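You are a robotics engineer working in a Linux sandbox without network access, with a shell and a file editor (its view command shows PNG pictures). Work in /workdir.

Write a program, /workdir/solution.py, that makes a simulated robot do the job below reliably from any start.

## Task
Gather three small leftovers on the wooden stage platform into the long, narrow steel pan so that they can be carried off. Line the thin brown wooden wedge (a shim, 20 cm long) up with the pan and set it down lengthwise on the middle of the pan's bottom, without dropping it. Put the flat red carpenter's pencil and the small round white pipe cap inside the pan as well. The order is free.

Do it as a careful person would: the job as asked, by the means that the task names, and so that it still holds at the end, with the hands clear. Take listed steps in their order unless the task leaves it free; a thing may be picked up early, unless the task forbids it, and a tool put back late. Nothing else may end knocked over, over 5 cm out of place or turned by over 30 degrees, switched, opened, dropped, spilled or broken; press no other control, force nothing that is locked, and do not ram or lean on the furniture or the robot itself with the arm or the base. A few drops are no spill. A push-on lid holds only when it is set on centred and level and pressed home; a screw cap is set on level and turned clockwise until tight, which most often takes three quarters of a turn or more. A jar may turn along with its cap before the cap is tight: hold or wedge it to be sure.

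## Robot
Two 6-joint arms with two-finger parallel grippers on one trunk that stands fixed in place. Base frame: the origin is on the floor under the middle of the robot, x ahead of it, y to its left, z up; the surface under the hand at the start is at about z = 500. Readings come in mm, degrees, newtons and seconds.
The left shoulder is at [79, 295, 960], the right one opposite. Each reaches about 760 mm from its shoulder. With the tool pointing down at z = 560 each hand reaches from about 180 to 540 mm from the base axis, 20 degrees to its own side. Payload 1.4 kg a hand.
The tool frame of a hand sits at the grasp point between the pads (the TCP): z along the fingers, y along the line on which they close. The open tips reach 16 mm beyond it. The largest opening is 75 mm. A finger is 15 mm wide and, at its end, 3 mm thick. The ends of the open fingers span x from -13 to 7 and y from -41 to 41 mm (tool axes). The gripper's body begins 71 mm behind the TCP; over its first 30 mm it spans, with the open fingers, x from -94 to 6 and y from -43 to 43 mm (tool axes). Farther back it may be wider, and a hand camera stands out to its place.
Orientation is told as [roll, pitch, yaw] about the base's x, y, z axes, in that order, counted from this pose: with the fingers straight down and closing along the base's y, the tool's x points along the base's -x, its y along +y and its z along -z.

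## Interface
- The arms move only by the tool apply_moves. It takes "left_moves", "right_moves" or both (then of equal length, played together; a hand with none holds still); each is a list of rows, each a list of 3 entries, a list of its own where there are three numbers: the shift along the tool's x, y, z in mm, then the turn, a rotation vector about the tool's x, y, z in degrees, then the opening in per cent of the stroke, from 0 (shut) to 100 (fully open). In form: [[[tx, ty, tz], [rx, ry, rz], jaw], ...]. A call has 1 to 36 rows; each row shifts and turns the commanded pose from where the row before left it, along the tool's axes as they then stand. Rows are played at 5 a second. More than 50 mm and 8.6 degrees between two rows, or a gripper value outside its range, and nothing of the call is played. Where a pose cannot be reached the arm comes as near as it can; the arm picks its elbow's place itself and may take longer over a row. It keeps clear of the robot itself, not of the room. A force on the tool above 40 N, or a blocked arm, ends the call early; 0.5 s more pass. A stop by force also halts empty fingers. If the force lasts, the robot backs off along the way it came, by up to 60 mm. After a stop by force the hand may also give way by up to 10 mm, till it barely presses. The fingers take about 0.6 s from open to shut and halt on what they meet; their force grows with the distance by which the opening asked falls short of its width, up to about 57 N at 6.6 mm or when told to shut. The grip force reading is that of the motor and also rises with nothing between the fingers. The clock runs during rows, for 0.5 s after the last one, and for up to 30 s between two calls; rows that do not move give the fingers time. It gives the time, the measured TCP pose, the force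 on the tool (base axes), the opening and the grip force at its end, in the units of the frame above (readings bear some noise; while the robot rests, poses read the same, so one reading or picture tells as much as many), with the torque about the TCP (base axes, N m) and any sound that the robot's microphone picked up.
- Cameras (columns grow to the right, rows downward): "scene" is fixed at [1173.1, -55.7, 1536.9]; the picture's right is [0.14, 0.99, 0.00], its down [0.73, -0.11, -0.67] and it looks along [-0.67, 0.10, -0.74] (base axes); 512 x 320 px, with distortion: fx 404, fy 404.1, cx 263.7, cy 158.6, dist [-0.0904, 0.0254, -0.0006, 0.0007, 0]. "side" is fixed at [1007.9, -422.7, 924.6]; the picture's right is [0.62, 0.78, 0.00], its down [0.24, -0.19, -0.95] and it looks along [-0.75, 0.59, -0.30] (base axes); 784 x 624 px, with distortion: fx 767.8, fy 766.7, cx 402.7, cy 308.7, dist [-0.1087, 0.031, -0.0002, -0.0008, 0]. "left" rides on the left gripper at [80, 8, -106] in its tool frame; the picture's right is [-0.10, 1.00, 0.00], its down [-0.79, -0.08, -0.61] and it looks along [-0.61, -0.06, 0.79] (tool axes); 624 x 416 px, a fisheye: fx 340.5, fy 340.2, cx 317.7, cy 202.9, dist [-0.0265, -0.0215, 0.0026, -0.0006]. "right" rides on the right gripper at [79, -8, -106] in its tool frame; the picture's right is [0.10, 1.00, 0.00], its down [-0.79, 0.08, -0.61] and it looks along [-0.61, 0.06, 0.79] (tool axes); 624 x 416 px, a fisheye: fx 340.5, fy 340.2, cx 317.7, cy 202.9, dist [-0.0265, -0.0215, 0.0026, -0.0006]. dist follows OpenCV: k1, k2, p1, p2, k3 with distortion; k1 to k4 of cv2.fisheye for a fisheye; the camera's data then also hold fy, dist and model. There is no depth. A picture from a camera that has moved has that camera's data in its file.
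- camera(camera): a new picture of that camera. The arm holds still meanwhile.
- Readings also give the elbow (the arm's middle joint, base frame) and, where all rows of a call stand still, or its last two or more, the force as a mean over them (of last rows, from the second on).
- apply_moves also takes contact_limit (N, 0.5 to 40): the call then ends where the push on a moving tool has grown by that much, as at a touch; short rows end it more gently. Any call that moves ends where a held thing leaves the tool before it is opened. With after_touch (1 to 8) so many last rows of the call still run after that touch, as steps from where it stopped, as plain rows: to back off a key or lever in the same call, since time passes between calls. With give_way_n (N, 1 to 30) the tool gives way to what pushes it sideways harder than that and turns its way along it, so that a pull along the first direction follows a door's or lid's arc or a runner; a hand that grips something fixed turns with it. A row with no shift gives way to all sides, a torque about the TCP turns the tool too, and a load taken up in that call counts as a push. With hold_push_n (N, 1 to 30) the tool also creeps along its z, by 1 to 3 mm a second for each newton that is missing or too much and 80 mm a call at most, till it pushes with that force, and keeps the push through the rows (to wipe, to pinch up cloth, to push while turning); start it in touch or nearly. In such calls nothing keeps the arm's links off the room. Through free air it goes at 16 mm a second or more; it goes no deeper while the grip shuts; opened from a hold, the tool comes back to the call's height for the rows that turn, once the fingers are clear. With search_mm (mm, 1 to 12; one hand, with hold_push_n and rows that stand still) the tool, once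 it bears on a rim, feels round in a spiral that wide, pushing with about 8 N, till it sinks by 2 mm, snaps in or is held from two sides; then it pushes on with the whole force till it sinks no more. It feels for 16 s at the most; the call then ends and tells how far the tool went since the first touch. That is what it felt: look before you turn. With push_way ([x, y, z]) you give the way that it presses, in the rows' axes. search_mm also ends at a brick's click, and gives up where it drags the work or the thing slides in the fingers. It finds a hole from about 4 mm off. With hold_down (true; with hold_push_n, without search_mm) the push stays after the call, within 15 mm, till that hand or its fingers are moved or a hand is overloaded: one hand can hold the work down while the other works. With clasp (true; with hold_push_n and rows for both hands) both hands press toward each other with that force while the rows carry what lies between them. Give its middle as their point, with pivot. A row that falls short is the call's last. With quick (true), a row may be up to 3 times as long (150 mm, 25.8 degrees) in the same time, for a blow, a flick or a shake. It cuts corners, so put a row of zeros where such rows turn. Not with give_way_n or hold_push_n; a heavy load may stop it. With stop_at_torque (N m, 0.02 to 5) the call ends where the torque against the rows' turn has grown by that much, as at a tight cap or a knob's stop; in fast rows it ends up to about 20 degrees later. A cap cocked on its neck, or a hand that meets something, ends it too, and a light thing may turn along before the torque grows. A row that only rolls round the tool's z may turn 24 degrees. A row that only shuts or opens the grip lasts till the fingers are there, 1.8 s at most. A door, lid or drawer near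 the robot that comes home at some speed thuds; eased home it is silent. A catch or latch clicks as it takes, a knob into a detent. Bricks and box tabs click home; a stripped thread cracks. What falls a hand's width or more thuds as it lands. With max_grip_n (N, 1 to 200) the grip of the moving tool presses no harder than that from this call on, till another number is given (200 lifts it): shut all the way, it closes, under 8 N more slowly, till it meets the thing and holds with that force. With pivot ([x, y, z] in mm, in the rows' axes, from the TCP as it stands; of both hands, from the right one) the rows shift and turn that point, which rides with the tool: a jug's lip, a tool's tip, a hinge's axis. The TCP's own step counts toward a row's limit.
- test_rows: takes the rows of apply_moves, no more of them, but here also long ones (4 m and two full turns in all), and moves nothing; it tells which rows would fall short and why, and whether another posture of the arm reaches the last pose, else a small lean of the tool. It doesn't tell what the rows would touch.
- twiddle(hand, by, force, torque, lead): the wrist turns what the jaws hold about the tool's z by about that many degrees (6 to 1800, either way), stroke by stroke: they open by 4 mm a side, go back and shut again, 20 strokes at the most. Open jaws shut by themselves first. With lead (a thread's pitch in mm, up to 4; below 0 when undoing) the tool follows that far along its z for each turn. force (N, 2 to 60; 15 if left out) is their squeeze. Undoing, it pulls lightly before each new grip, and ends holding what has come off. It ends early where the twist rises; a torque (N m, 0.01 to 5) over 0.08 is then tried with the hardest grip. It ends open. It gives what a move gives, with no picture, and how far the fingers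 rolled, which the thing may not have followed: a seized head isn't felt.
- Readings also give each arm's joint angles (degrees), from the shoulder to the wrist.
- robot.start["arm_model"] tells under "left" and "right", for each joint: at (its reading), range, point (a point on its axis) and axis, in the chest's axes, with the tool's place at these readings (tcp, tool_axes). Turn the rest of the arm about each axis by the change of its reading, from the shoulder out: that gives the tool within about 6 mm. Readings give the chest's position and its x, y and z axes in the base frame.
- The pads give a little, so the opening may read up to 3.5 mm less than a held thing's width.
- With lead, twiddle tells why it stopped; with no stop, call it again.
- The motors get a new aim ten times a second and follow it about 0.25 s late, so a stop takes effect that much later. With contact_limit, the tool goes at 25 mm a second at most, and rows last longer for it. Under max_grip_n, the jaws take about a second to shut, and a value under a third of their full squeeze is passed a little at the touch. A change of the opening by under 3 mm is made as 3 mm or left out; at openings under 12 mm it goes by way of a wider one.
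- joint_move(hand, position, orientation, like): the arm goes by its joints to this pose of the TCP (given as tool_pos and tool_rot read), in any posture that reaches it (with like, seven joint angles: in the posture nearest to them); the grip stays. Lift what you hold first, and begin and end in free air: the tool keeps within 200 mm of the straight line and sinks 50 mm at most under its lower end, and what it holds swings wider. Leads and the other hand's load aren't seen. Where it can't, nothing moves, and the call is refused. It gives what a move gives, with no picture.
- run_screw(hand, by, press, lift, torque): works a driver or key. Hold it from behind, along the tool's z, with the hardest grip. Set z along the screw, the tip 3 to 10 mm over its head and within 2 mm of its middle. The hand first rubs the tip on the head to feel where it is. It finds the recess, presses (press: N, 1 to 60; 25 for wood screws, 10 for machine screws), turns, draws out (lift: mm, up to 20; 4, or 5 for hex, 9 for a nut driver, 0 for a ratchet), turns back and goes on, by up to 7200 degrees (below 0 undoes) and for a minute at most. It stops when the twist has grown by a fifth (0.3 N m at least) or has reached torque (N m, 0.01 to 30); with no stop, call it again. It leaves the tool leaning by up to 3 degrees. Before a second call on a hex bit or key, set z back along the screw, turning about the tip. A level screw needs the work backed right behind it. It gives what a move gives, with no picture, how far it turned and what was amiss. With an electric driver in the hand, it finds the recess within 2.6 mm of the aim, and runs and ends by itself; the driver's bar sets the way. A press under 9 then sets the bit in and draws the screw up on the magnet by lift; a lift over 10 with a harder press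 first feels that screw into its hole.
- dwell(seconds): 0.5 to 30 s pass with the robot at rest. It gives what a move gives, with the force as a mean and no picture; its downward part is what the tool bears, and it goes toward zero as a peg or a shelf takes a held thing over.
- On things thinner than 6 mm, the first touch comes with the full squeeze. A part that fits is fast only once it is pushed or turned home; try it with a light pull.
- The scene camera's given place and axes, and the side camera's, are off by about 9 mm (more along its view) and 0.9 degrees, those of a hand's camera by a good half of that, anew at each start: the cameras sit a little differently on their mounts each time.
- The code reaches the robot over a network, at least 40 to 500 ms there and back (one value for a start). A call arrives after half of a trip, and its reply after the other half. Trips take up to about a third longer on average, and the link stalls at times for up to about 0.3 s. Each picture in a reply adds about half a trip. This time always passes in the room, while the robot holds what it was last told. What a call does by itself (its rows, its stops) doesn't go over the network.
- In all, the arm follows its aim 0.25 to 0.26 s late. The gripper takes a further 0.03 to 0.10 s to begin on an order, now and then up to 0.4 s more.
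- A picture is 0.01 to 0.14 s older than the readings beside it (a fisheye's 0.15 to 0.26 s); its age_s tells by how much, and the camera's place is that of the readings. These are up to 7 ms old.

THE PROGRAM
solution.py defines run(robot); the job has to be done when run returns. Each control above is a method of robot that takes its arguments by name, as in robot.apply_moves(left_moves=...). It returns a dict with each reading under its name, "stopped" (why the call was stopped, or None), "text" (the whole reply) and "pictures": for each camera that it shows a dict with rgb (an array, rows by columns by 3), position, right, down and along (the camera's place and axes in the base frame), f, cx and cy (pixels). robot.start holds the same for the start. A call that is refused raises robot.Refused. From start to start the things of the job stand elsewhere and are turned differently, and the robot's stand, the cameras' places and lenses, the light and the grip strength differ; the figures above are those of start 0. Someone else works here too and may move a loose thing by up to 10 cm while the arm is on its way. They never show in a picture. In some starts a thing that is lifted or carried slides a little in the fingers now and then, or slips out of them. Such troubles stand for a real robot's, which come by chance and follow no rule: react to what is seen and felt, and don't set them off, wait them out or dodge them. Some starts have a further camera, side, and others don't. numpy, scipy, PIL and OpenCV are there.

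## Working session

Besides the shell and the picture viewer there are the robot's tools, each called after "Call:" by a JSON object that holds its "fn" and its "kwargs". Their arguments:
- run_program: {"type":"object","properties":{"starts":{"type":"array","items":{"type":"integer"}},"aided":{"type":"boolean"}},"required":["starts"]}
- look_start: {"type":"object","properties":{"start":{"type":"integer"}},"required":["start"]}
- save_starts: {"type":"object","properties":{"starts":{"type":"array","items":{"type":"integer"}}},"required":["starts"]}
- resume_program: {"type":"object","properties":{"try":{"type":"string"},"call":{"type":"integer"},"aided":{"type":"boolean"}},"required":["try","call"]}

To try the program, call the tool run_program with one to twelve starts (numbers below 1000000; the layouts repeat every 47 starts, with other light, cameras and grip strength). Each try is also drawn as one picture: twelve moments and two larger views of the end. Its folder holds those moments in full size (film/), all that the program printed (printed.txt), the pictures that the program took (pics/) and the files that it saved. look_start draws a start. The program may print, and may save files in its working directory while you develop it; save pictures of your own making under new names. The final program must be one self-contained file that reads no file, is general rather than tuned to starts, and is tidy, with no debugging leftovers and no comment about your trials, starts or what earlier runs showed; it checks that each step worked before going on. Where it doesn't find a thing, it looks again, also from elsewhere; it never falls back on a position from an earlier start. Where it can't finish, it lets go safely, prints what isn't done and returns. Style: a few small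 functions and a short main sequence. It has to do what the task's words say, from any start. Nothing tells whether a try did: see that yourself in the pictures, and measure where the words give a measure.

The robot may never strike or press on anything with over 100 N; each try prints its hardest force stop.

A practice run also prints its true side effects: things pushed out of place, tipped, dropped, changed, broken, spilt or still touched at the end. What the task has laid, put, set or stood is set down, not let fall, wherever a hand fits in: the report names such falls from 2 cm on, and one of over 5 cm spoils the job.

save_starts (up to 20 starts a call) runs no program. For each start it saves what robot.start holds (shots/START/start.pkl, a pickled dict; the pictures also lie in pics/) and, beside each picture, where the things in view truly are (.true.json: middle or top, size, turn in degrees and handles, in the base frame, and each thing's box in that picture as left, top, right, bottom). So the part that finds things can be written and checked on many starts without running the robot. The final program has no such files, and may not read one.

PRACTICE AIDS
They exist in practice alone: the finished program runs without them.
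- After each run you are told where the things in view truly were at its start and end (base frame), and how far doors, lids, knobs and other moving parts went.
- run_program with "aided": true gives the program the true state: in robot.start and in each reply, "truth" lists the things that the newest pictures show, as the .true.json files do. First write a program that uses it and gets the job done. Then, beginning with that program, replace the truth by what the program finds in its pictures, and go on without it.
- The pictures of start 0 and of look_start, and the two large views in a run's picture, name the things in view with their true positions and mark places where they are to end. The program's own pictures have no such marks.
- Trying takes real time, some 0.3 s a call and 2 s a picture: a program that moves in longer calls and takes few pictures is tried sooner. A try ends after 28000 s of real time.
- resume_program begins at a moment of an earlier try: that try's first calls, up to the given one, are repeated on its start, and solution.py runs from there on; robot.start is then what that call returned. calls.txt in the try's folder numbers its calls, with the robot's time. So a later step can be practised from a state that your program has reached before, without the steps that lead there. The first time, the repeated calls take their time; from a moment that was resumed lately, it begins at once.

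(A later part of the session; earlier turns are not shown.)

Call:
{"fn": "run_program", "kwargs": {"starts": [71,72,73,74,75,76,77,78,79,80,81,82]}}

```text
start 71: the program ran to its end; ended at 340 s after 188 calls; force stops 0; side effects: none; picture: runs/027_start71/film.png
truly, at the start (base frame, mm): cedar shim middle [413.0, 87.0, 504.0], turned 4.0 degrees; mud pan top [480.0, 180.0, 504.0], turned 180.0 degrees; carpenter pencil middle [388.0, -146.0, 504.0], turned 24.0 degrees; mud pan middle [480.0, 180.0, 539.0], turned 180.0 degrees; pipe cap middle [546.0, -162.0, 518.0], turned 48.0 degrees; drink cup lid middle [400.0, 350.0, 663.0], turned 160.0 degrees; iced drink cup middle [400.0, 350.0, 580.0], turned 160.0 degrees
truly, at the end (base frame, mm): cedar shim middle [488.0, 182.0, 508.0], turned -2.0 degrees; mud pan top [480.0, 183.0, 504.0], turned 178.0 degrees; carpenter pencil middle [513.0, 183.0, 514.0], turned 178.0 degrees; mud pan middle [480.0, 183.0, 539.0], turned 178.0 degrees; pipe cap middle [393.0, 188.0, 524.0], turned 126.0 degrees; drink cup lid middle [400.0, 350.0, 663.0], turned 160.0 degrees; iced drink cup middle [400.0, 350.0, 580.0], turned 160.0 degrees; nail box middle [410.0, 550.0, 535.0], turned -163.0 degrees
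bring: the pencil has been moved

start 72: the program ran to its end; ended at 356 s after 188 calls; force stops 0; side effects: none; picture: runs/027_start72/film.png
truly, at the start (base frame, mm): cedar shim middle [477.0, 104.0, 504.0], turned 22.0 degrees; mud pan top [530.0, 230.0, 504.0], turned 180.0 degrees; carpenter pencil middle [487.0, -22.0, 504.0], turned 16.0 degrees; mud pan middle [530.0, 230.0, 539.0], turned 180.0 degrees; pipe cap middle [674.0, 66.0, 518.0], turned -118.0 degrees; drink cup lid middle [450.0, 400.0, 663.0], turned 160.0 degrees; iced drink cup middle [450.0, 400.0, 580.0], turned 160.0 degrees
truly, at the end (base frame, mm): cedar shim middle [522.0, 230.0, 508.0], turned 0.0 degrees; mud pan top [530.0, 230.0, 504.0], turned 180.0 degrees; carpenter pencil middle [558.0, 231.0, 514.0], turned 179.0 degrees; mud pan middle [530.0, 230.0, 539.0], turned 180.0 degrees; pipe cap middle [442.0, 235.0, 525.0], turned 12.0 degrees; drink cup lid middle [450.0, 400.0, 663.0], turned 160.0 degrees; iced drink cup middle [450.0, 400.0, 580.0], turned 160.0 degrees; nail box middle [460.0, 600.0, 535.0], turned -163.0 degrees
truly, parts that move: battery lamp battery latch turns from 0 (shut) to 50 (open) degrees: 0 at the start, 0 to 0 on the way, 0 at the end
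bring: the pencil has been moved

start 73: the program ran to its end; ended at 245 s after 139 calls; force stops 0; side effects: none; picture: runs/027_start73/film.png
truly, at the start (base frame, mm): cedar shim middle [347.0, -4.0, 504.0], turned 110.0 degrees; mud pan top [353.0, 202.0, 504.0], turned 171.0 degrees; carpenter pencil middle [498.0, -168.0, 504.0], turned -31.0 degrees; mud pan middle [353.0, 202.0, 539.0], turned 171.0 degrees; pipe cap middle [504.0, -29.0, 518.0], turned -93.0 degrees; drink cup lid middle [350.0, 350.0, 663.0], turned 160.0 degrees; iced drink cup middle [350.0, 350.0, 580.0], turned 160.0 degrees; lumber offcut middle [700.0, -130.0, 519.0], turned 163.0 degrees
truly, at the end (base frame, mm): cedar shim middle [350.0, 202.0, 508.0], turned 171.0 degrees; mud pan top [353.0, 202.0, 504.0], turned 171.0 degrees; carpenter pencil middle [308.0, 208.0, 515.0], turned 171.0 degrees; mud pan middle [353.0, 202.0, 539.0], turned 171.0 degrees; pipe cap middle [442.0, 191.0, 524.0], turned 25.0 degrees; drink cup lid middle [350.0, 350.0, 663.0], turned 160.0 degrees; iced drink cup middle [350.0, 350.0, 580.0], turned 160.0 degrees; nail box middle [360.0, 550.0, 535.0], turned -163.0 degrees

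start 74: the program ran to its end; ended at 312 s after 171 calls; force stops 0; side effects: none; picture: runs/027_start74/film.png
truly, at the start (base frame, mm): cedar shim middle [445.0, 2.0, 504.0], turned 111.0 degrees; mud pan top [530.0, 180.0, 504.0], turned 180.0 degrees; carpenter pencil middle [594.0, -159.0, 504.0], turned -2.0 degrees; mud pan middle [530.0, 180.0, 539.0], turned 180.0 degrees; pipe cap middle [564.0, -81.0, 518.0], turned 124.0 degrees; drink cup lid middle [450.0, 350.0, 663.0], turned 160.0 degrees; iced drink cup middle [450.0, 350.0, 580.0], turned 160.0 degrees
truly, at the end (base frame, mm): cedar shim middle [532.0, 179.0, 508.0], turned 180.0 degrees; mud pan top [530.0, 180.0, 504.0], turned 180.0 degrees; carpenter pencil middle [554.0, 183.0, 512.0], turned 180.0 degrees; mud pan middle [530.0, 180.0, 539.0], turned 180.0 degrees; pipe cap middle [444.0, 179.0, 531.0], turned -72.0 degrees; drink cup lid middle [450.0, 350.0, 663.0], turned 160.0 degrees; iced drink cup middle [450.0, 350.0, 580.0], turned 160.0 degrees; nail box middle [460.0, 550.0, 535.0], turned -163.0 degrees

start 75: the program ran to its end; ended at 188 s after 106 calls; force stops 0; side effects: none; picture: runs/027_start75/film.png
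truly, at the start (base frame, mm): cedar shim middle [440.0, 40.0, 504.0], turned 180.0 degrees; mud pan top [411.0, 167.0, 504.0], turned -168.0 degrees; carpenter pencil middle [419.0, -60.0, 504.0], turned -52.0 degrees; mud pan middle [411.0, 167.0, 539.0], turned -168.0 degrees; pipe cap middle [570.0, -135.0, 518.0], turned 33.0 degrees; drink cup lid middle [400.0, 350.0, 663.0], turned 160.0 degrees; iced drink cup middle [400.0, 350.0, 580.0], turned 160.0 degrees; baseboard offcut middle [680.0, 200.0, 506.0], turned 177.0 degrees
truly, at the end (base frame, mm): cedar shim middle [409.0, 168.0, 508.0], turned -169.0 degrees; mud pan top [411.0, 168.0, 504.0], turned -168.0 degrees; carpenter pencil middle [456.0, 178.0, 512.0], turned 11.0 degrees; mud pan middle [411.0, 168.0, 539.0], turned -168.0 degrees; pipe cap middle [324.0, 149.0, 531.0], turned 132.0 degrees; drink cup lid middle [400.0, 350.0, 663.0], turned 160.0 degrees; iced drink cup middle [400.0, 350.0, 580.0], turned 160.0 degrees; nail box middle [410.0, 550.0, 535.0], turned -163.0 degrees

start 76: the program ran to its end; ended at 338 s after 171 calls; force stops 0; side effects: none; picture: runs/027_start76/film.png
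truly, at the start (base frame, mm): cedar shim middle [472.0, 75.0, 504.0], turned -3.0 degrees; mud pan top [480.0, 180.0, 504.0], turned 180.0 degrees; carpenter pencil middle [365.0, -130.0, 504.0], turned -6.0 degrees; mud pan middle [480.0, 180.0, 539.0], turned 180.0 degrees; pipe cap middle [596.0, -45.0, 518.0], turned -5.0 degrees; drink cup lid middle [400.0, 350.0, 663.0], turned 160.0 degrees; iced drink cup middle [400.0, 350.0, 580.0], turned 160.0 degrees
truly, at the end (base frame, mm): cedar shim middle [479.0, 179.0, 508.0], turned -1.0 degrees; mud pan top [480.0, 180.0, 504.0], turned 180.0 degrees; carpenter pencil middle [506.0, 181.0, 514.0], turned 179.0 degrees; mud pan middle [480.0, 180.0, 539.0], turned 180.0 degrees; pipe cap middle [391.0, 184.0, 524.0], turned 111.0 degrees; drink cup lid middle [400.0, 350.0, 663.0], turned 160.0 degrees; iced drink cup middle [400.0, 350.0, 580.0], turned 160.0 degrees; nail box middle [410.0, 550.0, 535.0], turned -163.0 degrees
truly, parts that move: battery lamp battery latch turns from 0 (shut) to 50 (open) degrees: 0 at the start, 0 to 0 on the way, 0 at the end

start 77: the program ran to its end; ended at 283 s after 155 calls; force stops 0; side effects: none; picture: runs/027_start77/film.png
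truly, at the start (base frame, mm): cedar shim middle [495.0, 15.0, 504.0], turned -167.0 degrees; mud pan top [401.0, 169.0, 504.0], turned 8.0 degrees; carpenter pencil middle [342.0, -119.0, 504.0], turned -66.0 degrees; mud pan middle [401.0, 169.0, 539.0], turned 8.0 degrees; pipe cap middle [554.0, -135.0, 518.0], turned -40.0 degrees; drink cup lid middle [400.0, 350.0, 663.0], turned 160.0 degrees; iced drink cup middle [400.0, 350.0, 580.0], turned 160.0 degrees; lumber offcut middle [750.0, -130.0, 519.0], turned 163.0 degrees
truly, at the end (base frame, mm): cedar shim middle [399.0, 172.0, 508.0], turned -173.0 degrees; mud pan top [401.0, 170.0, 504.0], turned 8.0 degrees; carpenter pencil middle [378.0, 168.0, 514.0], turned 8.0 degrees; mud pan middle [401.0, 170.0, 539.0], turned 8.0 degrees; pipe cap middle [488.0, 180.0, 524.0], turned 65.0 degrees; drink cup lid middle [400.0, 350.0, 663.0], turned 160.0 degrees; iced drink cup middle [400.0, 350.0, 580.0], turned 160.0 degrees; nail box middle [410.0, 550.0, 535.0], turned -163.0 degrees
bring: the pencil is not where it was

start 78: the program ran to its end; ended at 321 s after 156 calls; force stops 0; side effects: none; picture: runs/027_start78/film.png
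truly, at the start (base frame, mm): cedar shim middle [420.0, 119.0, 504.0], turned -176.0 degrees; mud pan top [367.0, 243.0, 504.0], turned 167.0 degrees; carpenter pencil middle [335.0, -10.0, 504.0], turned -157.0 degrees; mud pan middle [367.0, 243.0, 539.0], turned 167.0 degrees; pipe cap middle [497.0, -25.0, 518.0], turned -76.0 degrees; drink cup lid middle [350.0, 400.0, 663.0], turned 160.0 degrees; iced drink cup middle [350.0, 400.0, 580.0], turned 160.0 degrees; baseboard offcut middle [630.0, 250.0, 506.0], turned 177.0 degrees; nail box middle [360.0, 600.0, 535.0], turned -163.0 degrees; joint tape roll middle [650.0, 570.0, 526.0], turned -174.0 degrees; building cable middle [649.0, 552.0, 505.0]
truly, at the end (base frame, mm): cedar shim middle [363.0, 244.0, 508.0], turned 167.0 degrees; mud pan top [367.0, 243.0, 504.0], turned 167.0 degrees; carpenter pencil middle [338.0, 247.0, 514.0], turned -12.0 degrees; mud pan middle [367.0, 243.0, 539.0], turned 167.0 degrees; pipe cap middle [453.0, 222.0, 524.0], turned 60.0 degrees; drink cup lid middle [350.0, 400.0, 663.0], turned 160.0 degrees; iced drink cup middle [350.0, 400.0, 580.0], turned 160.0 degrees; nail box middle [360.0, 600.0, 535.0], turned -163.0 degrees
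bring: the pencil is not where it was

start 79: the program ran to its end; ended at 229 s after 106 calls; force stops 0; side effects: none; picture: runs/027_start79/film.png
truly, at the start (base frame, mm): cedar shim middle [326.0, -29.0, 504.0], turned -13.0 degrees; mud pan top [376.0, 141.0, 504.0], turned 3.0 degrees; carpenter pencil middle [342.0, -149.0, 504.0], turned 136.0 degrees; mud pan middle [376.0, 141.0, 539.0], turned 3.0 degrees; pipe cap middle [548.0, 7.0, 518.0], turned 166.0 degrees; drink cup lid middle [350.0, 350.0, 663.0], turned 160.0 degrees; iced drink cup middle [350.0, 350.0, 580.0], turned 160.0 degrees; baseboard offcut middle [630.0, 200.0, 506.0], turned 177.0 degrees; nail box middle [360.0, 550.0, 535.0], turned -163.0 degrees
truly, at the end (base frame, mm): cedar shim middle [375.0, 142.0, 508.0], turned 4.0 degrees; mud pan top [376.0, 141.0, 504.0], turned 3.0 degrees; carpenter pencil middle [405.0, 145.0, 514.0], turned -177.0 degrees; mud pan middle [376.0, 141.0, 539.0], turned 3.0 degrees; pipe cap middle [284.0, 142.0, 524.0], turned -135.0 degrees; drink cup lid middle [350.0, 350.0, 663.0], turned 160.0 degrees; iced drink cup middle [350.0, 350.0, 580.0], turned 160.0 degrees; nail box middle [360.0, 550.0, 535.0], turned -163.0 degrees
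truly, parts that move: battery lamp battery latch turns from 0 (shut) to 50 (open) degrees: 0 at the start, 0 to 0 on the way, 0 at the end

start 80: the program ran to its end; ended at 617 s after 321 calls; force stops 0; side effects: none; picture: runs/027_start80/film.png
truly, at the start (base frame, mm): cedar shim middle [570.0, 1.0, 504.0], turned -78.0 degrees; mud pan top [530.0, 180.0, 504.0], turned 180.0 degrees; carpenter pencil middle [418.0, -59.0, 504.0], turned 163.0 degrees; mud pan middle [530.0, 180.0, 539.0], turned 180.0 degrees; pipe cap middle [674.0, 27.0, 518.0], turned -127.0 degrees; drink cup lid middle [450.0, 350.0, 663.0], turned 160.0 degrees; iced drink cup middle [450.0, 350.0, 580.0], turned 160.0 degrees; nail box middle [460.0, 550.0, 535.0], turned -163.0 degrees
truly, at the end (base frame, mm): cedar shim middle [526.0, 181.0, 508.0], turned -1.0 degrees; mud pan top [530.0, 180.0, 504.0], turned 180.0 degrees; carpenter pencil middle [581.0, 182.0, 515.0], turned -1.0 degrees; mud pan middle [530.0, 180.0, 539.0], turned 180.0 degrees; pipe cap middle [444.0, 181.0, 525.0], turned -15.0 degrees; drink cup lid middle [450.0, 350.0, 663.0], turned 160.0 degrees; iced drink cup middle [450.0, 350.0, 580.0], turned 160.0 degrees; nail box middle [460.0, 550.0, 535.0], turned -163.0 degrees
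bring: the fingers missed the shim
bring: the shim is not where it was
sweep: the cap is not where it was

start 81: the program ran to its end; ended at 306 s after 155 calls; force stops 0; side effects: none; picture: runs/027_start81/film.png
truly, at the start (base frame, mm): cedar shim middle [354.0, 90.0, 504.0], turned -2.0 degrees; mud pan top [378.0, 188.0, 504.0], turned -180.0 degrees; carpenter pencil middle [460.0, -41.0, 504.0], turned -84.0 degrees; mud pan middle [378.0, 188.0, 539.0], turned -180.0 degrees; pipe cap middle [599.0, 55.0, 518.0], turned -140.0 degrees; drink cup lid middle [350.0, 400.0, 663.0], turned 160.0 degrees; iced drink cup middle [350.0, 400.0, 580.0], turned 160.0 degrees; baseboard offcut middle [630.0, 250.0, 506.0], turned 177.0 degrees
truly, at the end (base frame, mm): cedar shim middle [379.0, 188.0, 508.0], turned -1.0 degrees; mud pan top [378.0, 188.0, 504.0], turned -180.0 degrees; carpenter pencil middle [432.0, 189.0, 515.0], turned 0.0 degrees; mud pan middle [378.0, 188.0, 539.0], turned -180.0 degrees; pipe cap middle [288.0, 188.0, 524.0], turned 117.0 degrees; drink cup lid middle [350.0, 400.0, 663.0], turned 160.0 degrees; iced drink cup middle [350.0, 400.0, 580.0], turned 160.0 degrees; nail box middle [360.0, 600.0, 535.0], turned -163.0 degrees
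truly, parts that move: battery lamp battery latch turns from 0 (shut) to 50 (open) degrees: 0 at the start, 0 to 0 on the way, 0 at the end; battery lamp power button slides from 0 (shut) to 4 (open) mm: -0 at the start, -0 to -0 on the way, -0 at the end
bring: the shim has been moved

start 82: the program ran to its end; ended at 190 s after 106 calls; force stops 0; side effects: none; picture: runs/027_start82/film.png
truly, at the start (base frame, mm): cedar shim middle [466.0, 35.0, 504.0], turned -173.0 degrees; mud pan top [403.0, 157.0, 504.0], turned 168.0 degrees; carpenter pencil middle [371.0, -103.0, 504.0], turned -80.0 degrees; mud pan middle [403.0, 157.0, 539.0], turned 168.0 degrees; pipe cap middle [477.0, -55.0, 518.0], turned 41.0 degrees; drink cup lid middle [400.0, 350.0, 663.0], turned 160.0 degrees; iced drink cup middle [400.0, 350.0, 580.0], turned 160.0 degrees; baseboard offcut middle [680.0, 200.0, 506.0], turned 177.0 degrees; nail box middle [410.0, 550.0, 535.0], turned -163.0 degrees
truly, at the end (base frame, mm): cedar shim middle [403.0, 158.0, 508.0], turned 168.0 degrees; mud pan top [403.0, 157.0, 504.0], turned 168.0 degrees; carpenter pencil middle [378.0, 164.0, 514.0], turned -12.0 degrees; mud pan middle [403.0, 157.0, 539.0], turned 168.0 degrees; pipe cap middle [490.0, 142.0, 524.0], turned 150.0 degrees; drink cup lid middle [400.0, 350.0, 663.0], turned 160.0 degrees; iced drink cup middle [400.0, 350.0, 580.0], turned 160.0 degrees; nail box middle [410.0, 550.0, 535.0], turned -163.0 degrees
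```

View /workdir/runs/027_start80/film.png

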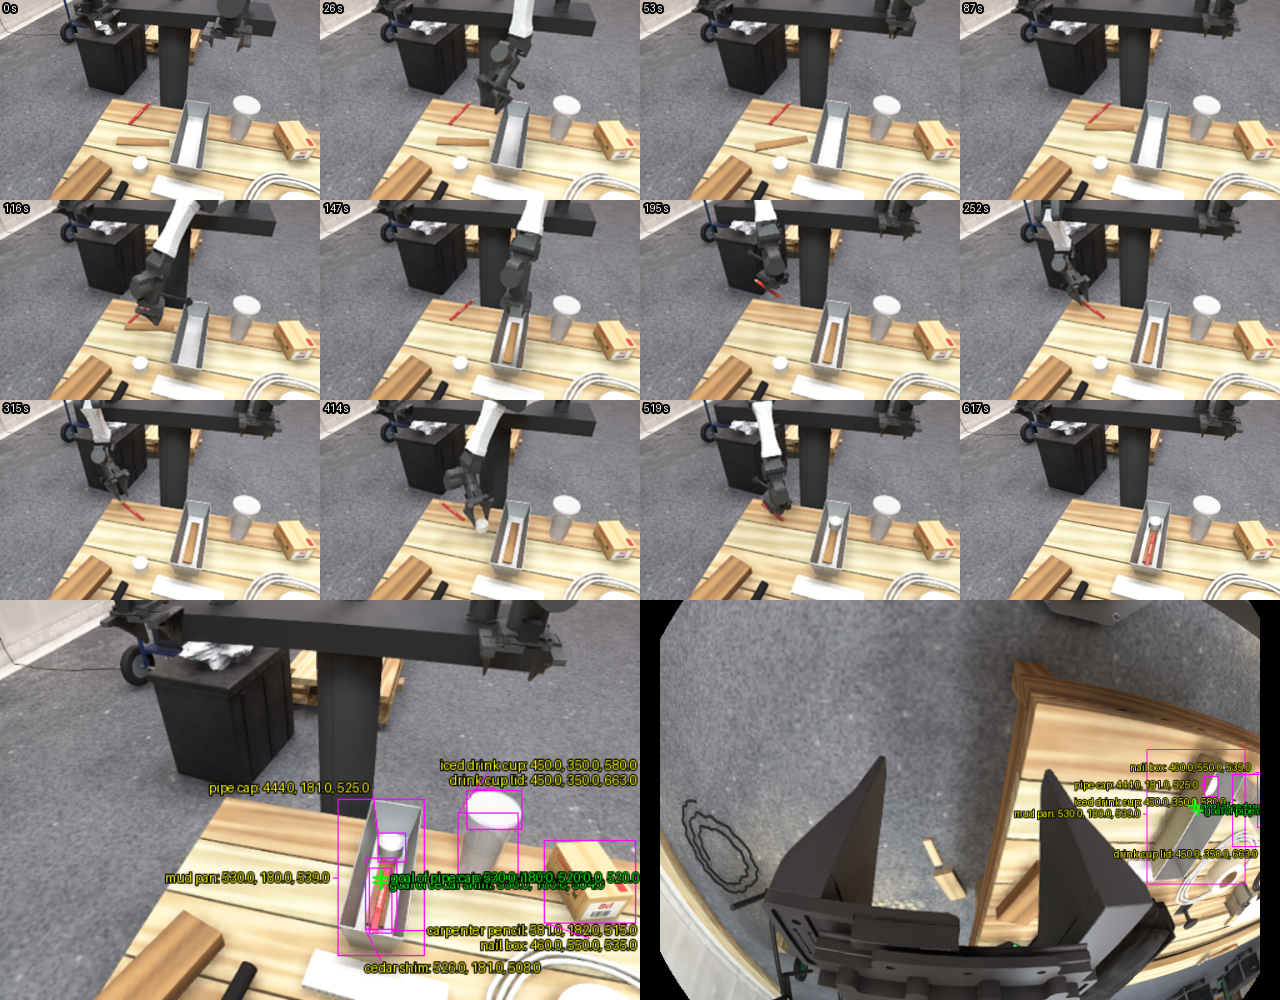

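Call:
{"fn": "run_program", "kwargs": {"starts": [83,84,85,86,87,88,89,90,91,92,93,94]}}

```text
start 83: the program ran to its end; ended at 324 s after 171 calls; force stops 0; side effects: none; picture: runs/028_start83/film.png
truly, at the start (base frame, mm): cedar shim middle [375.0, 15.0, 504.0], turned -158.0 degrees; mud pan top [426.0, 176.0, 504.0], turned -3.0 degrees; carpenter pencil middle [573.0, -134.0, 504.0], turned 124.0 degrees; mud pan middle [426.0, 176.0, 539.0], turned -3.0 degrees; pipe cap middle [551.0, 35.0, 518.0], turned 156.0 degrees; drink cup lid middle [400.0, 350.0, 663.0], turned 160.0 degrees; iced drink cup middle [400.0, 350.0, 580.0], turned 160.0 degrees; baseboard offcut middle [680.0, 200.0, 506.0], turned 177.0 degrees; nail box middle [410.0, 550.0, 535.0], turned -163.0 degrees
truly, at the end (base frame, mm): cedar shim middle [423.0, 176.0, 508.0], turned 175.0 degrees; mud pan top [426.0, 176.0, 504.0], turned -3.0 degrees; carpenter pencil middle [471.0, 174.0, 512.0], turned -4.0 degrees; mud pan middle [426.0, 176.0, 539.0], turned -3.0 degrees; pipe cap middle [337.0, 176.0, 531.0], turned 111.0 degrees; drink cup lid middle [400.0, 350.0, 663.0], turned 160.0 degrees; iced drink cup middle [400.0, 350.0, 580.0], turned 160.0 degrees; nail box middle [410.0, 550.0, 535.0], turned -163.0 degrees

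start 84: the program ran to its end; ended at 376 s after 204 calls; force stops 0; side effects: none; picture: runs/028_start84/film.png
truly, at the start (base frame, mm): cedar shim middle [549.0, 23.0, 504.0], turned -26.0 degrees; mud pan top [483.0, 167.0, 504.0], turned 175.0 degrees; carpenter pencil middle [486.0, -144.0, 504.0], turned 2.0 degrees; mud pan middle [483.0, 167.0, 539.0], turned 175.0 degrees; pipe cap middle [568.0, -78.0, 518.0], turned -93.0 degrees; drink cup lid middle [450.0, 350.0, 663.0], turned 160.0 degrees; iced drink cup middle [450.0, 350.0, 580.0], turned 160.0 degrees
truly, at the end (base frame, mm): cedar shim middle [488.0, 168.0, 508.0], turned -6.0 degrees; mud pan top [483.0, 167.0, 504.0], turned 175.0 degrees; carpenter pencil middle [507.0, 167.0, 514.0], turned 175.0 degrees; mud pan middle [483.0, 167.0, 539.0], turned 175.0 degrees; pipe cap middle [395.0, 177.0, 524.0], turned -6.0 degrees; drink cup lid middle [450.0, 350.0, 663.0], turned 160.0 degrees; iced drink cup middle [450.0, 350.0, 580.0], turned 160.0 degrees; nail box middle [460.0, 550.0, 535.0], turned -163.0 degrees

start 85: the program ran to its end; ended at 390 s after 171 calls; force stops 0; side effects: none; picture: runs/028_start85/film.png
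truly, at the start (base frame, mm): cedar shim middle [338.0, 56.0, 504.0], turned 97.0 degrees; mud pan top [357.0, 250.0, 504.0], turned 5.0 degrees; carpenter pencil middle [497.0, -117.0, 504.0], turned -153.0 degrees; mud pan middle [357.0, 250.0, 539.0], turned 5.0 degrees; pipe cap middle [580.0, 43.0, 518.0], turned 142.0 degrees; drink cup lid middle [350.0, 400.0, 663.0], turned 160.0 degrees; iced drink cup middle [350.0, 400.0, 580.0], turned 160.0 degrees; baseboard offcut middle [630.0, 250.0, 506.0], turned 177.0 degrees; lumber offcut middle [700.0, -80.0, 519.0], turned 163.0 degrees
truly, at the end (base frame, mm): cedar shim middle [354.0, 248.0, 508.0], turned -175.0 degrees; mud pan top [357.0, 250.0, 504.0], turned 5.0 degrees; carpenter pencil middle [328.0, 247.0, 514.0], turned 3.0 degrees; mud pan middle [357.0, 250.0, 539.0], turned 5.0 degrees; pipe cap middle [443.0, 259.0, 524.0], turned -79.0 degrees; drink cup lid middle [350.0, 400.0, 663.0], turned 160.0 degrees; iced drink cup middle [350.0, 400.0, 580.0], turned 160.0 degrees; nail box middle [360.0, 600.0, 535.0], turned -163.0 degrees

start 86: the program ran to its end; ended at 460 s after 203 calls; force stops 0; side effects: none; picture: runs/028_start86/film.png
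truly, at the start (base frame, mm): cedar shim middle [426.0, 78.0, 504.0], turned 16.0 degrees; mud pan top [472.0, 224.0, 504.0], turned -177.0 degrees; carpenter pencil middle [503.0, -83.0, 504.0], turned 73.0 degrees; mud pan middle [472.0, 224.0, 539.0], turned -177.0 degrees; pipe cap middle [625.0, -127.0, 518.0], turned 111.0 degrees; drink cup lid middle [450.0, 400.0, 663.0], turned 160.0 degrees; iced drink cup middle [450.0, 400.0, 580.0], turned 160.0 degrees
truly, at the end (base frame, mm): cedar shim middle [468.0, 223.0, 508.0], turned 3.0 degrees; mud pan top [472.0, 223.0, 504.0], turned -177.0 degrees; carpenter pencil middle [516.0, 226.0, 515.0], turned 2.0 degrees; mud pan middle [472.0, 223.0, 539.0], turned -177.0 degrees; pipe cap middle [383.0, 215.0, 524.0], turned -75.0 degrees; drink cup lid middle [450.0, 400.0, 663.0], turned 160.0 degrees; iced drink cup middle [450.0, 400.0, 580.0], turned 160.0 degrees

start 87: the program ran to its end; ended at 341 s after 171 calls; force stops 0; side effects: none; picture: runs/028_start87/film.png
truly, at the start (base frame, mm): cedar shim middle [396.0, 46.0, 504.0], turned -178.0 degrees; mud pan top [469.0, 172.0, 504.0], turned -5.0 degrees; carpenter pencil middle [379.0, -126.0, 504.0], turned 13.0 degrees; mud pan middle [469.0, 172.0, 539.0], turned -5.0 degrees; pipe cap middle [517.0, -24.0, 518.0], turned 64.0 degrees; drink cup lid middle [400.0, 400.0, 663.0], turned 160.0 degrees; iced drink cup middle [400.0, 400.0, 580.0], turned 160.0 degrees
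truly, at the end (base frame, mm): cedar shim middle [464.0, 172.0, 508.0], turned 175.0 degrees; mud pan top [469.0, 172.0, 504.0], turned -5.0 degrees; carpenter pencil middle [499.0, 170.0, 512.0], turned 175.0 degrees; mud pan middle [469.0, 172.0, 539.0], turned -5.0 degrees; pipe cap middle [381.0, 178.0, 530.0], turned 130.0 degrees; drink cup lid middle [400.0, 400.0, 663.0], turned 160.0 degrees; iced drink cup middle [400.0, 400.0, 580.0], turned 160.0 degrees; nail box middle [410.0, 600.0, 535.0], turned -163.0 degrees

start 88: the program ran to its end; ended at 351 s after 182 calls; force stops 0; side effects: none; picture: runs/028_start88/film.png
truly, at the start (base frame, mm): cedar shim middle [413.0, -26.0, 504.0], turned 126.0 degrees; mud pan top [428.0, 165.0, 504.0], turned 168.0 degrees; carpenter pencil middle [486.0, -167.0, 504.0], turned 17.0 degrees; mud pan middle [428.0, 165.0, 539.0], turned 168.0 degrees; pipe cap middle [555.0, -30.0, 518.0], turned -143.0 degrees; drink cup lid middle [400.0, 350.0, 663.0], turned 160.0 degrees; iced drink cup middle [400.0, 350.0, 580.0], turned 160.0 degrees
truly, at the end (base frame, mm): cedar shim middle [441.0, 224.0, 508.0], turned 169.0 degrees; mud pan top [449.0, 223.0, 504.0], turned 169.0 degrees; carpenter pencil middle [401.0, 232.0, 515.0], turned 169.0 degrees; mud pan middle [449.0, 223.0, 539.0], turned 169.0 degrees; pipe cap middle [534.0, 215.0, 524.0], turned 79.0 degrees; drink cup lid middle [400.0, 350.0, 663.0], turned 160.0 degrees; iced drink cup middle [400.0, 350.0, 580.0], turned 160.0 degrees; nail box middle [410.0, 550.0, 535.0], turned -163.0 degrees
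set_down: the pan is not where it was

start 89: the program ran to its end; ended at 213 s after 106 calls; force stops 0; side effects: none; picture: runs/028_start89/film.png
truly, at the start (base frame, mm): cedar shim middle [389.0, 100.0, 504.0], turned 158.0 degrees; mud pan top [430.0, 230.0, 504.0], turned 180.0 degrees; carpenter pencil middle [333.0, -129.0, 504.0], turned 157.0 degrees; mud pan middle [430.0, 230.0, 539.0], turned 180.0 degrees; pipe cap middle [382.0, -21.0, 518.0], turned -127.0 degrees; drink cup lid middle [350.0, 400.0, 663.0], turned 160.0 degrees; iced drink cup middle [350.0, 400.0, 580.0], turned 160.0 degrees; baseboard offcut middle [630.0, 250.0, 506.0], turned 177.0 degrees; nail box middle [360.0, 600.0, 535.0], turned -163.0 degrees; joint tape roll middle [650.0, 570.0, 526.0], turned -174.0 degrees; lumber offcut middle [700.0, -80.0, 519.0], turned 163.0 degrees; building cable middle [649.0, 552.0, 505.0]
truly, at the end (base frame, mm): cedar shim middle [425.0, 229.0, 508.0], turned 179.0 degrees; mud pan top [430.0, 230.0, 504.0], turned 180.0 degrees; carpenter pencil middle [385.0, 230.0, 515.0], turned 180.0 degrees; mud pan middle [430.0, 230.0, 539.0], turned 180.0 degrees; pipe cap middle [513.0, 229.0, 524.0], turned -41.0 degrees; drink cup lid middle [350.0, 400.0, 663.0], turned 160.0 degrees; iced drink cup middle [350.0, 400.0, 580.0], turned 160.0 degrees; nail box middle [360.0, 600.0, 535.0], turned -163.0 degrees

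start 90: the program ran to its end; ended at 378 s after 204 calls; force stops 0; side effects: none; picture: runs/028_start90/film.png
truly, at the start (base frame, mm): cedar shim middle [431.0, -112.0, 504.0], turned -2.0 degrees; mud pan top [402.0, 106.0, 504.0], turned -7.0 degrees; carpenter pencil middle [447.0, -219.0, 504.0], turned -130.0 degrees; mud pan middle [402.0, 106.0, 539.0], turned -7.0 degrees; pipe cap middle [618.0, -55.0, 518.0], turned 162.0 degrees; drink cup lid middle [400.0, 300.0, 663.0], turned 160.0 degrees; iced drink cup middle [400.0, 300.0, 580.0], turned 160.0 degrees
truly, at the end (base frame, mm): cedar shim middle [393.0, 109.0, 508.0], turned 173.0 degrees; mud pan top [402.0, 106.0, 504.0], turned -7.0 degrees; carpenter pencil middle [356.0, 113.0, 515.0], turned 172.0 degrees; mud pan middle [402.0, 106.0, 539.0], turned -7.0 degrees; pipe cap middle [482.0, 100.0, 524.0], turned -83.0 degrees; drink cup lid middle [400.0, 300.0, 663.0], turned 160.0 degrees; iced drink cup middle [400.0, 300.0, 580.0], turned 160.0 degrees; nail box middle [410.0, 500.0, 535.0], turned -163.0 degrees
truly, parts that move: battery lamp battery latch turns from 0 (shut) to 50 (open) degrees: 0 at the start, 0 to 0 on the way, 0 at the end

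start 91: the program ran to its end; ended at 295 s after 138 calls; force stops 0; side effects: none; picture: runs/028_start91/film.png
truly, at the start (base frame, mm): cedar shim middle [428.0, 116.0, 504.0], turned -169.0 degrees; mud pan top [480.0, 230.0, 504.0], turned 180.0 degrees; carpenter pencil middle [387.0, -57.0, 504.0], turned 100.0 degrees; mud pan middle [480.0, 230.0, 539.0], turned 180.0 degrees; pipe cap middle [598.0, -1.0, 518.0], turned 97.0 degrees; drink cup lid middle [400.0, 400.0, 663.0], turned 160.0 degrees; iced drink cup middle [400.0, 400.0, 580.0], turned 160.0 degrees
truly, at the end (base frame, mm): cedar shim middle [479.0, 230.0, 508.0], turned 179.0 degrees; mud pan top [480.0, 230.0, 504.0], turned 180.0 degrees; carpenter pencil middle [508.0, 230.0, 512.0], turned -180.0 degrees; mud pan middle [480.0, 230.0, 539.0], turned 180.0 degrees; pipe cap middle [392.0, 233.0, 531.0], turned 123.0 degrees; drink cup lid middle [400.0, 400.0, 663.0], turned 160.0 degrees; iced drink cup middle [400.0, 400.0, 580.0], turned 160.0 degrees; nail box middle [410.0, 600.0, 535.0], turned -163.0 degrees
truly, parts that move: battery lamp battery latch turns from 0 (shut) to 50 (open) degrees: 0 at the start, 0 to 0 on the way, 0 at the end

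start 92: the program ran to its end; ended at 298 s after 156 calls; force stops 0; side effects: none; picture: runs/028_start92/film.png
truly, at the start (base frame, mm): cedar shim middle [381.0, 15.0, 504.0], turned 8.0 degrees; mud pan top [480.0, 130.0, 504.0], turned 180.0 degrees; carpenter pencil middle [398.0, -237.0, 504.0], turned -168.0 degrees; mud pan middle [480.0, 130.0, 539.0], turned 180.0 degrees; pipe cap middle [597.0, -133.0, 518.0], turned -86.0 degrees; drink cup lid middle [400.0, 300.0, 663.0], turned 160.0 degrees; iced drink cup middle [400.0, 300.0, 580.0], turned 160.0 degrees
truly, at the end (base frame, mm): cedar shim middle [487.0, 129.0, 508.0], turned 0.0 degrees; mud pan top [480.0, 130.0, 504.0], turned 180.0 degrees; carpenter pencil middle [527.0, 131.0, 515.0], turned 0.0 degrees; mud pan middle [480.0, 130.0, 539.0], turned 180.0 degrees; pipe cap middle [395.0, 125.0, 524.0], turned -20.0 degrees; drink cup lid middle [400.0, 300.0, 663.0], turned 160.0 degrees; iced drink cup middle [400.0, 300.0, 580.0], turned 160.0 degrees; nail box middle [410.0, 500.0, 535.0], turned -163.0 degrees
bring: the shim is not where it was

start 93: the program ran to its end; ended at 322 s after 171 calls; force stops 0; side effects: none; picture: runs/028_start93/film.png
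truly, at the start (base frame, mm): cedar shim middle [344.0, -25.0, 504.0], turned -147.0 degrees; mud pan top [351.0, 163.0, 504.0], turned 173.0 degrees; carpenter pencil middle [370.0, -141.0, 504.0], turned 2.0 degrees; mud pan middle [351.0, 163.0, 539.0], turned 173.0 degrees; pipe cap middle [501.0, -27.0, 518.0], turned 1.0 degrees; drink cup lid middle [350.0, 350.0, 663.0], turned 160.0 degrees; iced drink cup middle [350.0, 350.0, 580.0], turned 160.0 degrees; baseboard offcut middle [630.0, 200.0, 506.0], turned 177.0 degrees
truly, at the end (base frame, mm): cedar shim middle [345.0, 164.0, 508.0], turned 172.0 degrees; mud pan top [351.0, 164.0, 504.0], turned 173.0 degrees; carpenter pencil middle [301.0, 170.0, 515.0], turned 172.0 degrees; mud pan middle [351.0, 164.0, 539.0], turned 173.0 degrees; pipe cap middle [438.0, 155.0, 524.0], turned -96.0 degrees; drink cup lid middle [350.0, 350.0, 663.0], turned 160.0 degrees; iced drink cup middle [350.0, 350.0, 580.0], turned 160.0 degrees; nail box middle [360.0, 550.0, 535.0], turned -163.0 degrees

start 94: the program ran to its end; ended at 446 s after 221 calls; force stops 0; side effects: none; picture: runs/028_start94/film.png
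truly, at the start (base frame, mm): cedar shim middle [495.0, 29.0, 504.0], turned 6.0 degrees; mud pan top [480.0, 180.0, 504.0], turned 180.0 degrees; carpenter pencil middle [363.0, -109.0, 504.0], turned -121.0 degrees; mud pan middle [480.0, 180.0, 539.0], turned 180.0 degrees; pipe cap middle [511.0, -70.0, 518.0], turned -171.0 degrees; drink cup lid middle [400.0, 350.0, 663.0], turned 160.0 degrees; iced drink cup middle [400.0, 350.0, 580.0], turned 160.0 degrees
truly, at the end (base frame, mm): cedar shim middle [480.0, 181.0, 508.0], turned -1.0 degrees; mud pan top [480.0, 180.0, 504.0], turned 180.0 degrees; carpenter pencil middle [528.0, 182.0, 515.0], turned -1.0 degrees; mud pan middle [480.0, 180.0, 539.0], turned 180.0 degrees; pipe cap middle [391.0, 179.0, 524.0], turned -78.0 degrees; drink cup lid middle [400.0, 350.0, 663.0], turned 160.0 degrees; iced drink cup middle [400.0, 350.0, 580.0], turned 160.0 degrees; nail box middle [410.0, 550.0, 535.0], turned -163.0 degrees
bring: the shim is not where it was
```

View /workdir/runs/028_start88/film.png

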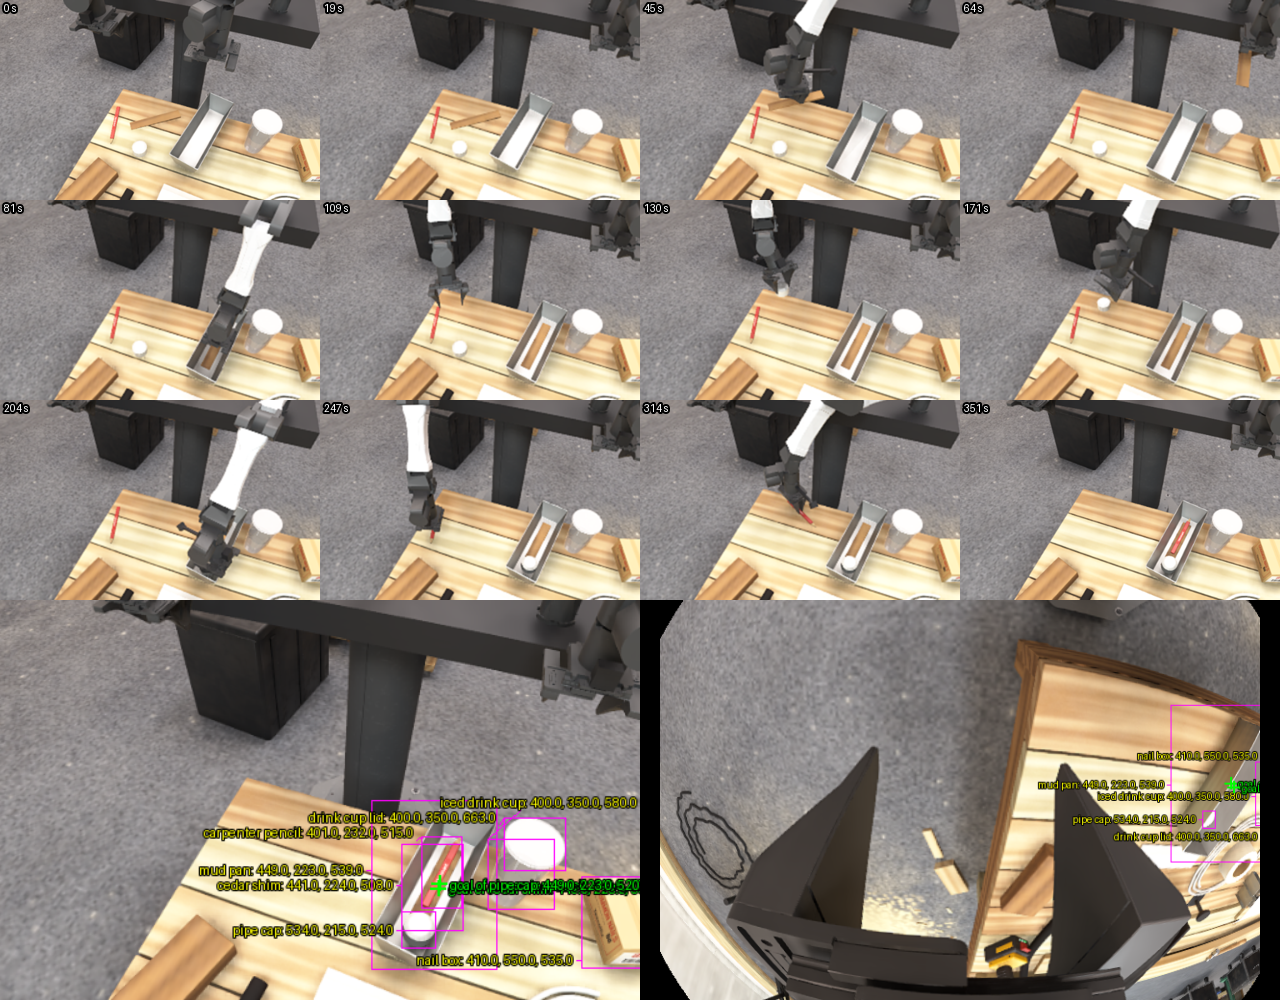

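```bash
cd /workdir; cmp solution.py runs/028_start94/solution.py && cmp solution.py runs/027_start71/solution.py && echo same; grep -c -E 'truth|pickle|open\(' solution.py; cat runs/027_*/printed.txt runs/028_*/printed.txt | sort | uniq -c; for d in runs/027_* runs/028_*; do [ -n "$(tr -d '[:space:]' < $d/printed.txt 2>/dev/null)" ] && echo $d; done | wc -l
```

```text
same
0
      1 bring: the fingers missed the shim
      2 bring: the pencil has been moved
      2 bring: the pencil is not where it was
      1 bring: the shim has been moved
      3 bring: the shim is not where it was
      1 set_down: the pan is not where it was
      1 sweep: the cap is not where it was
9
```

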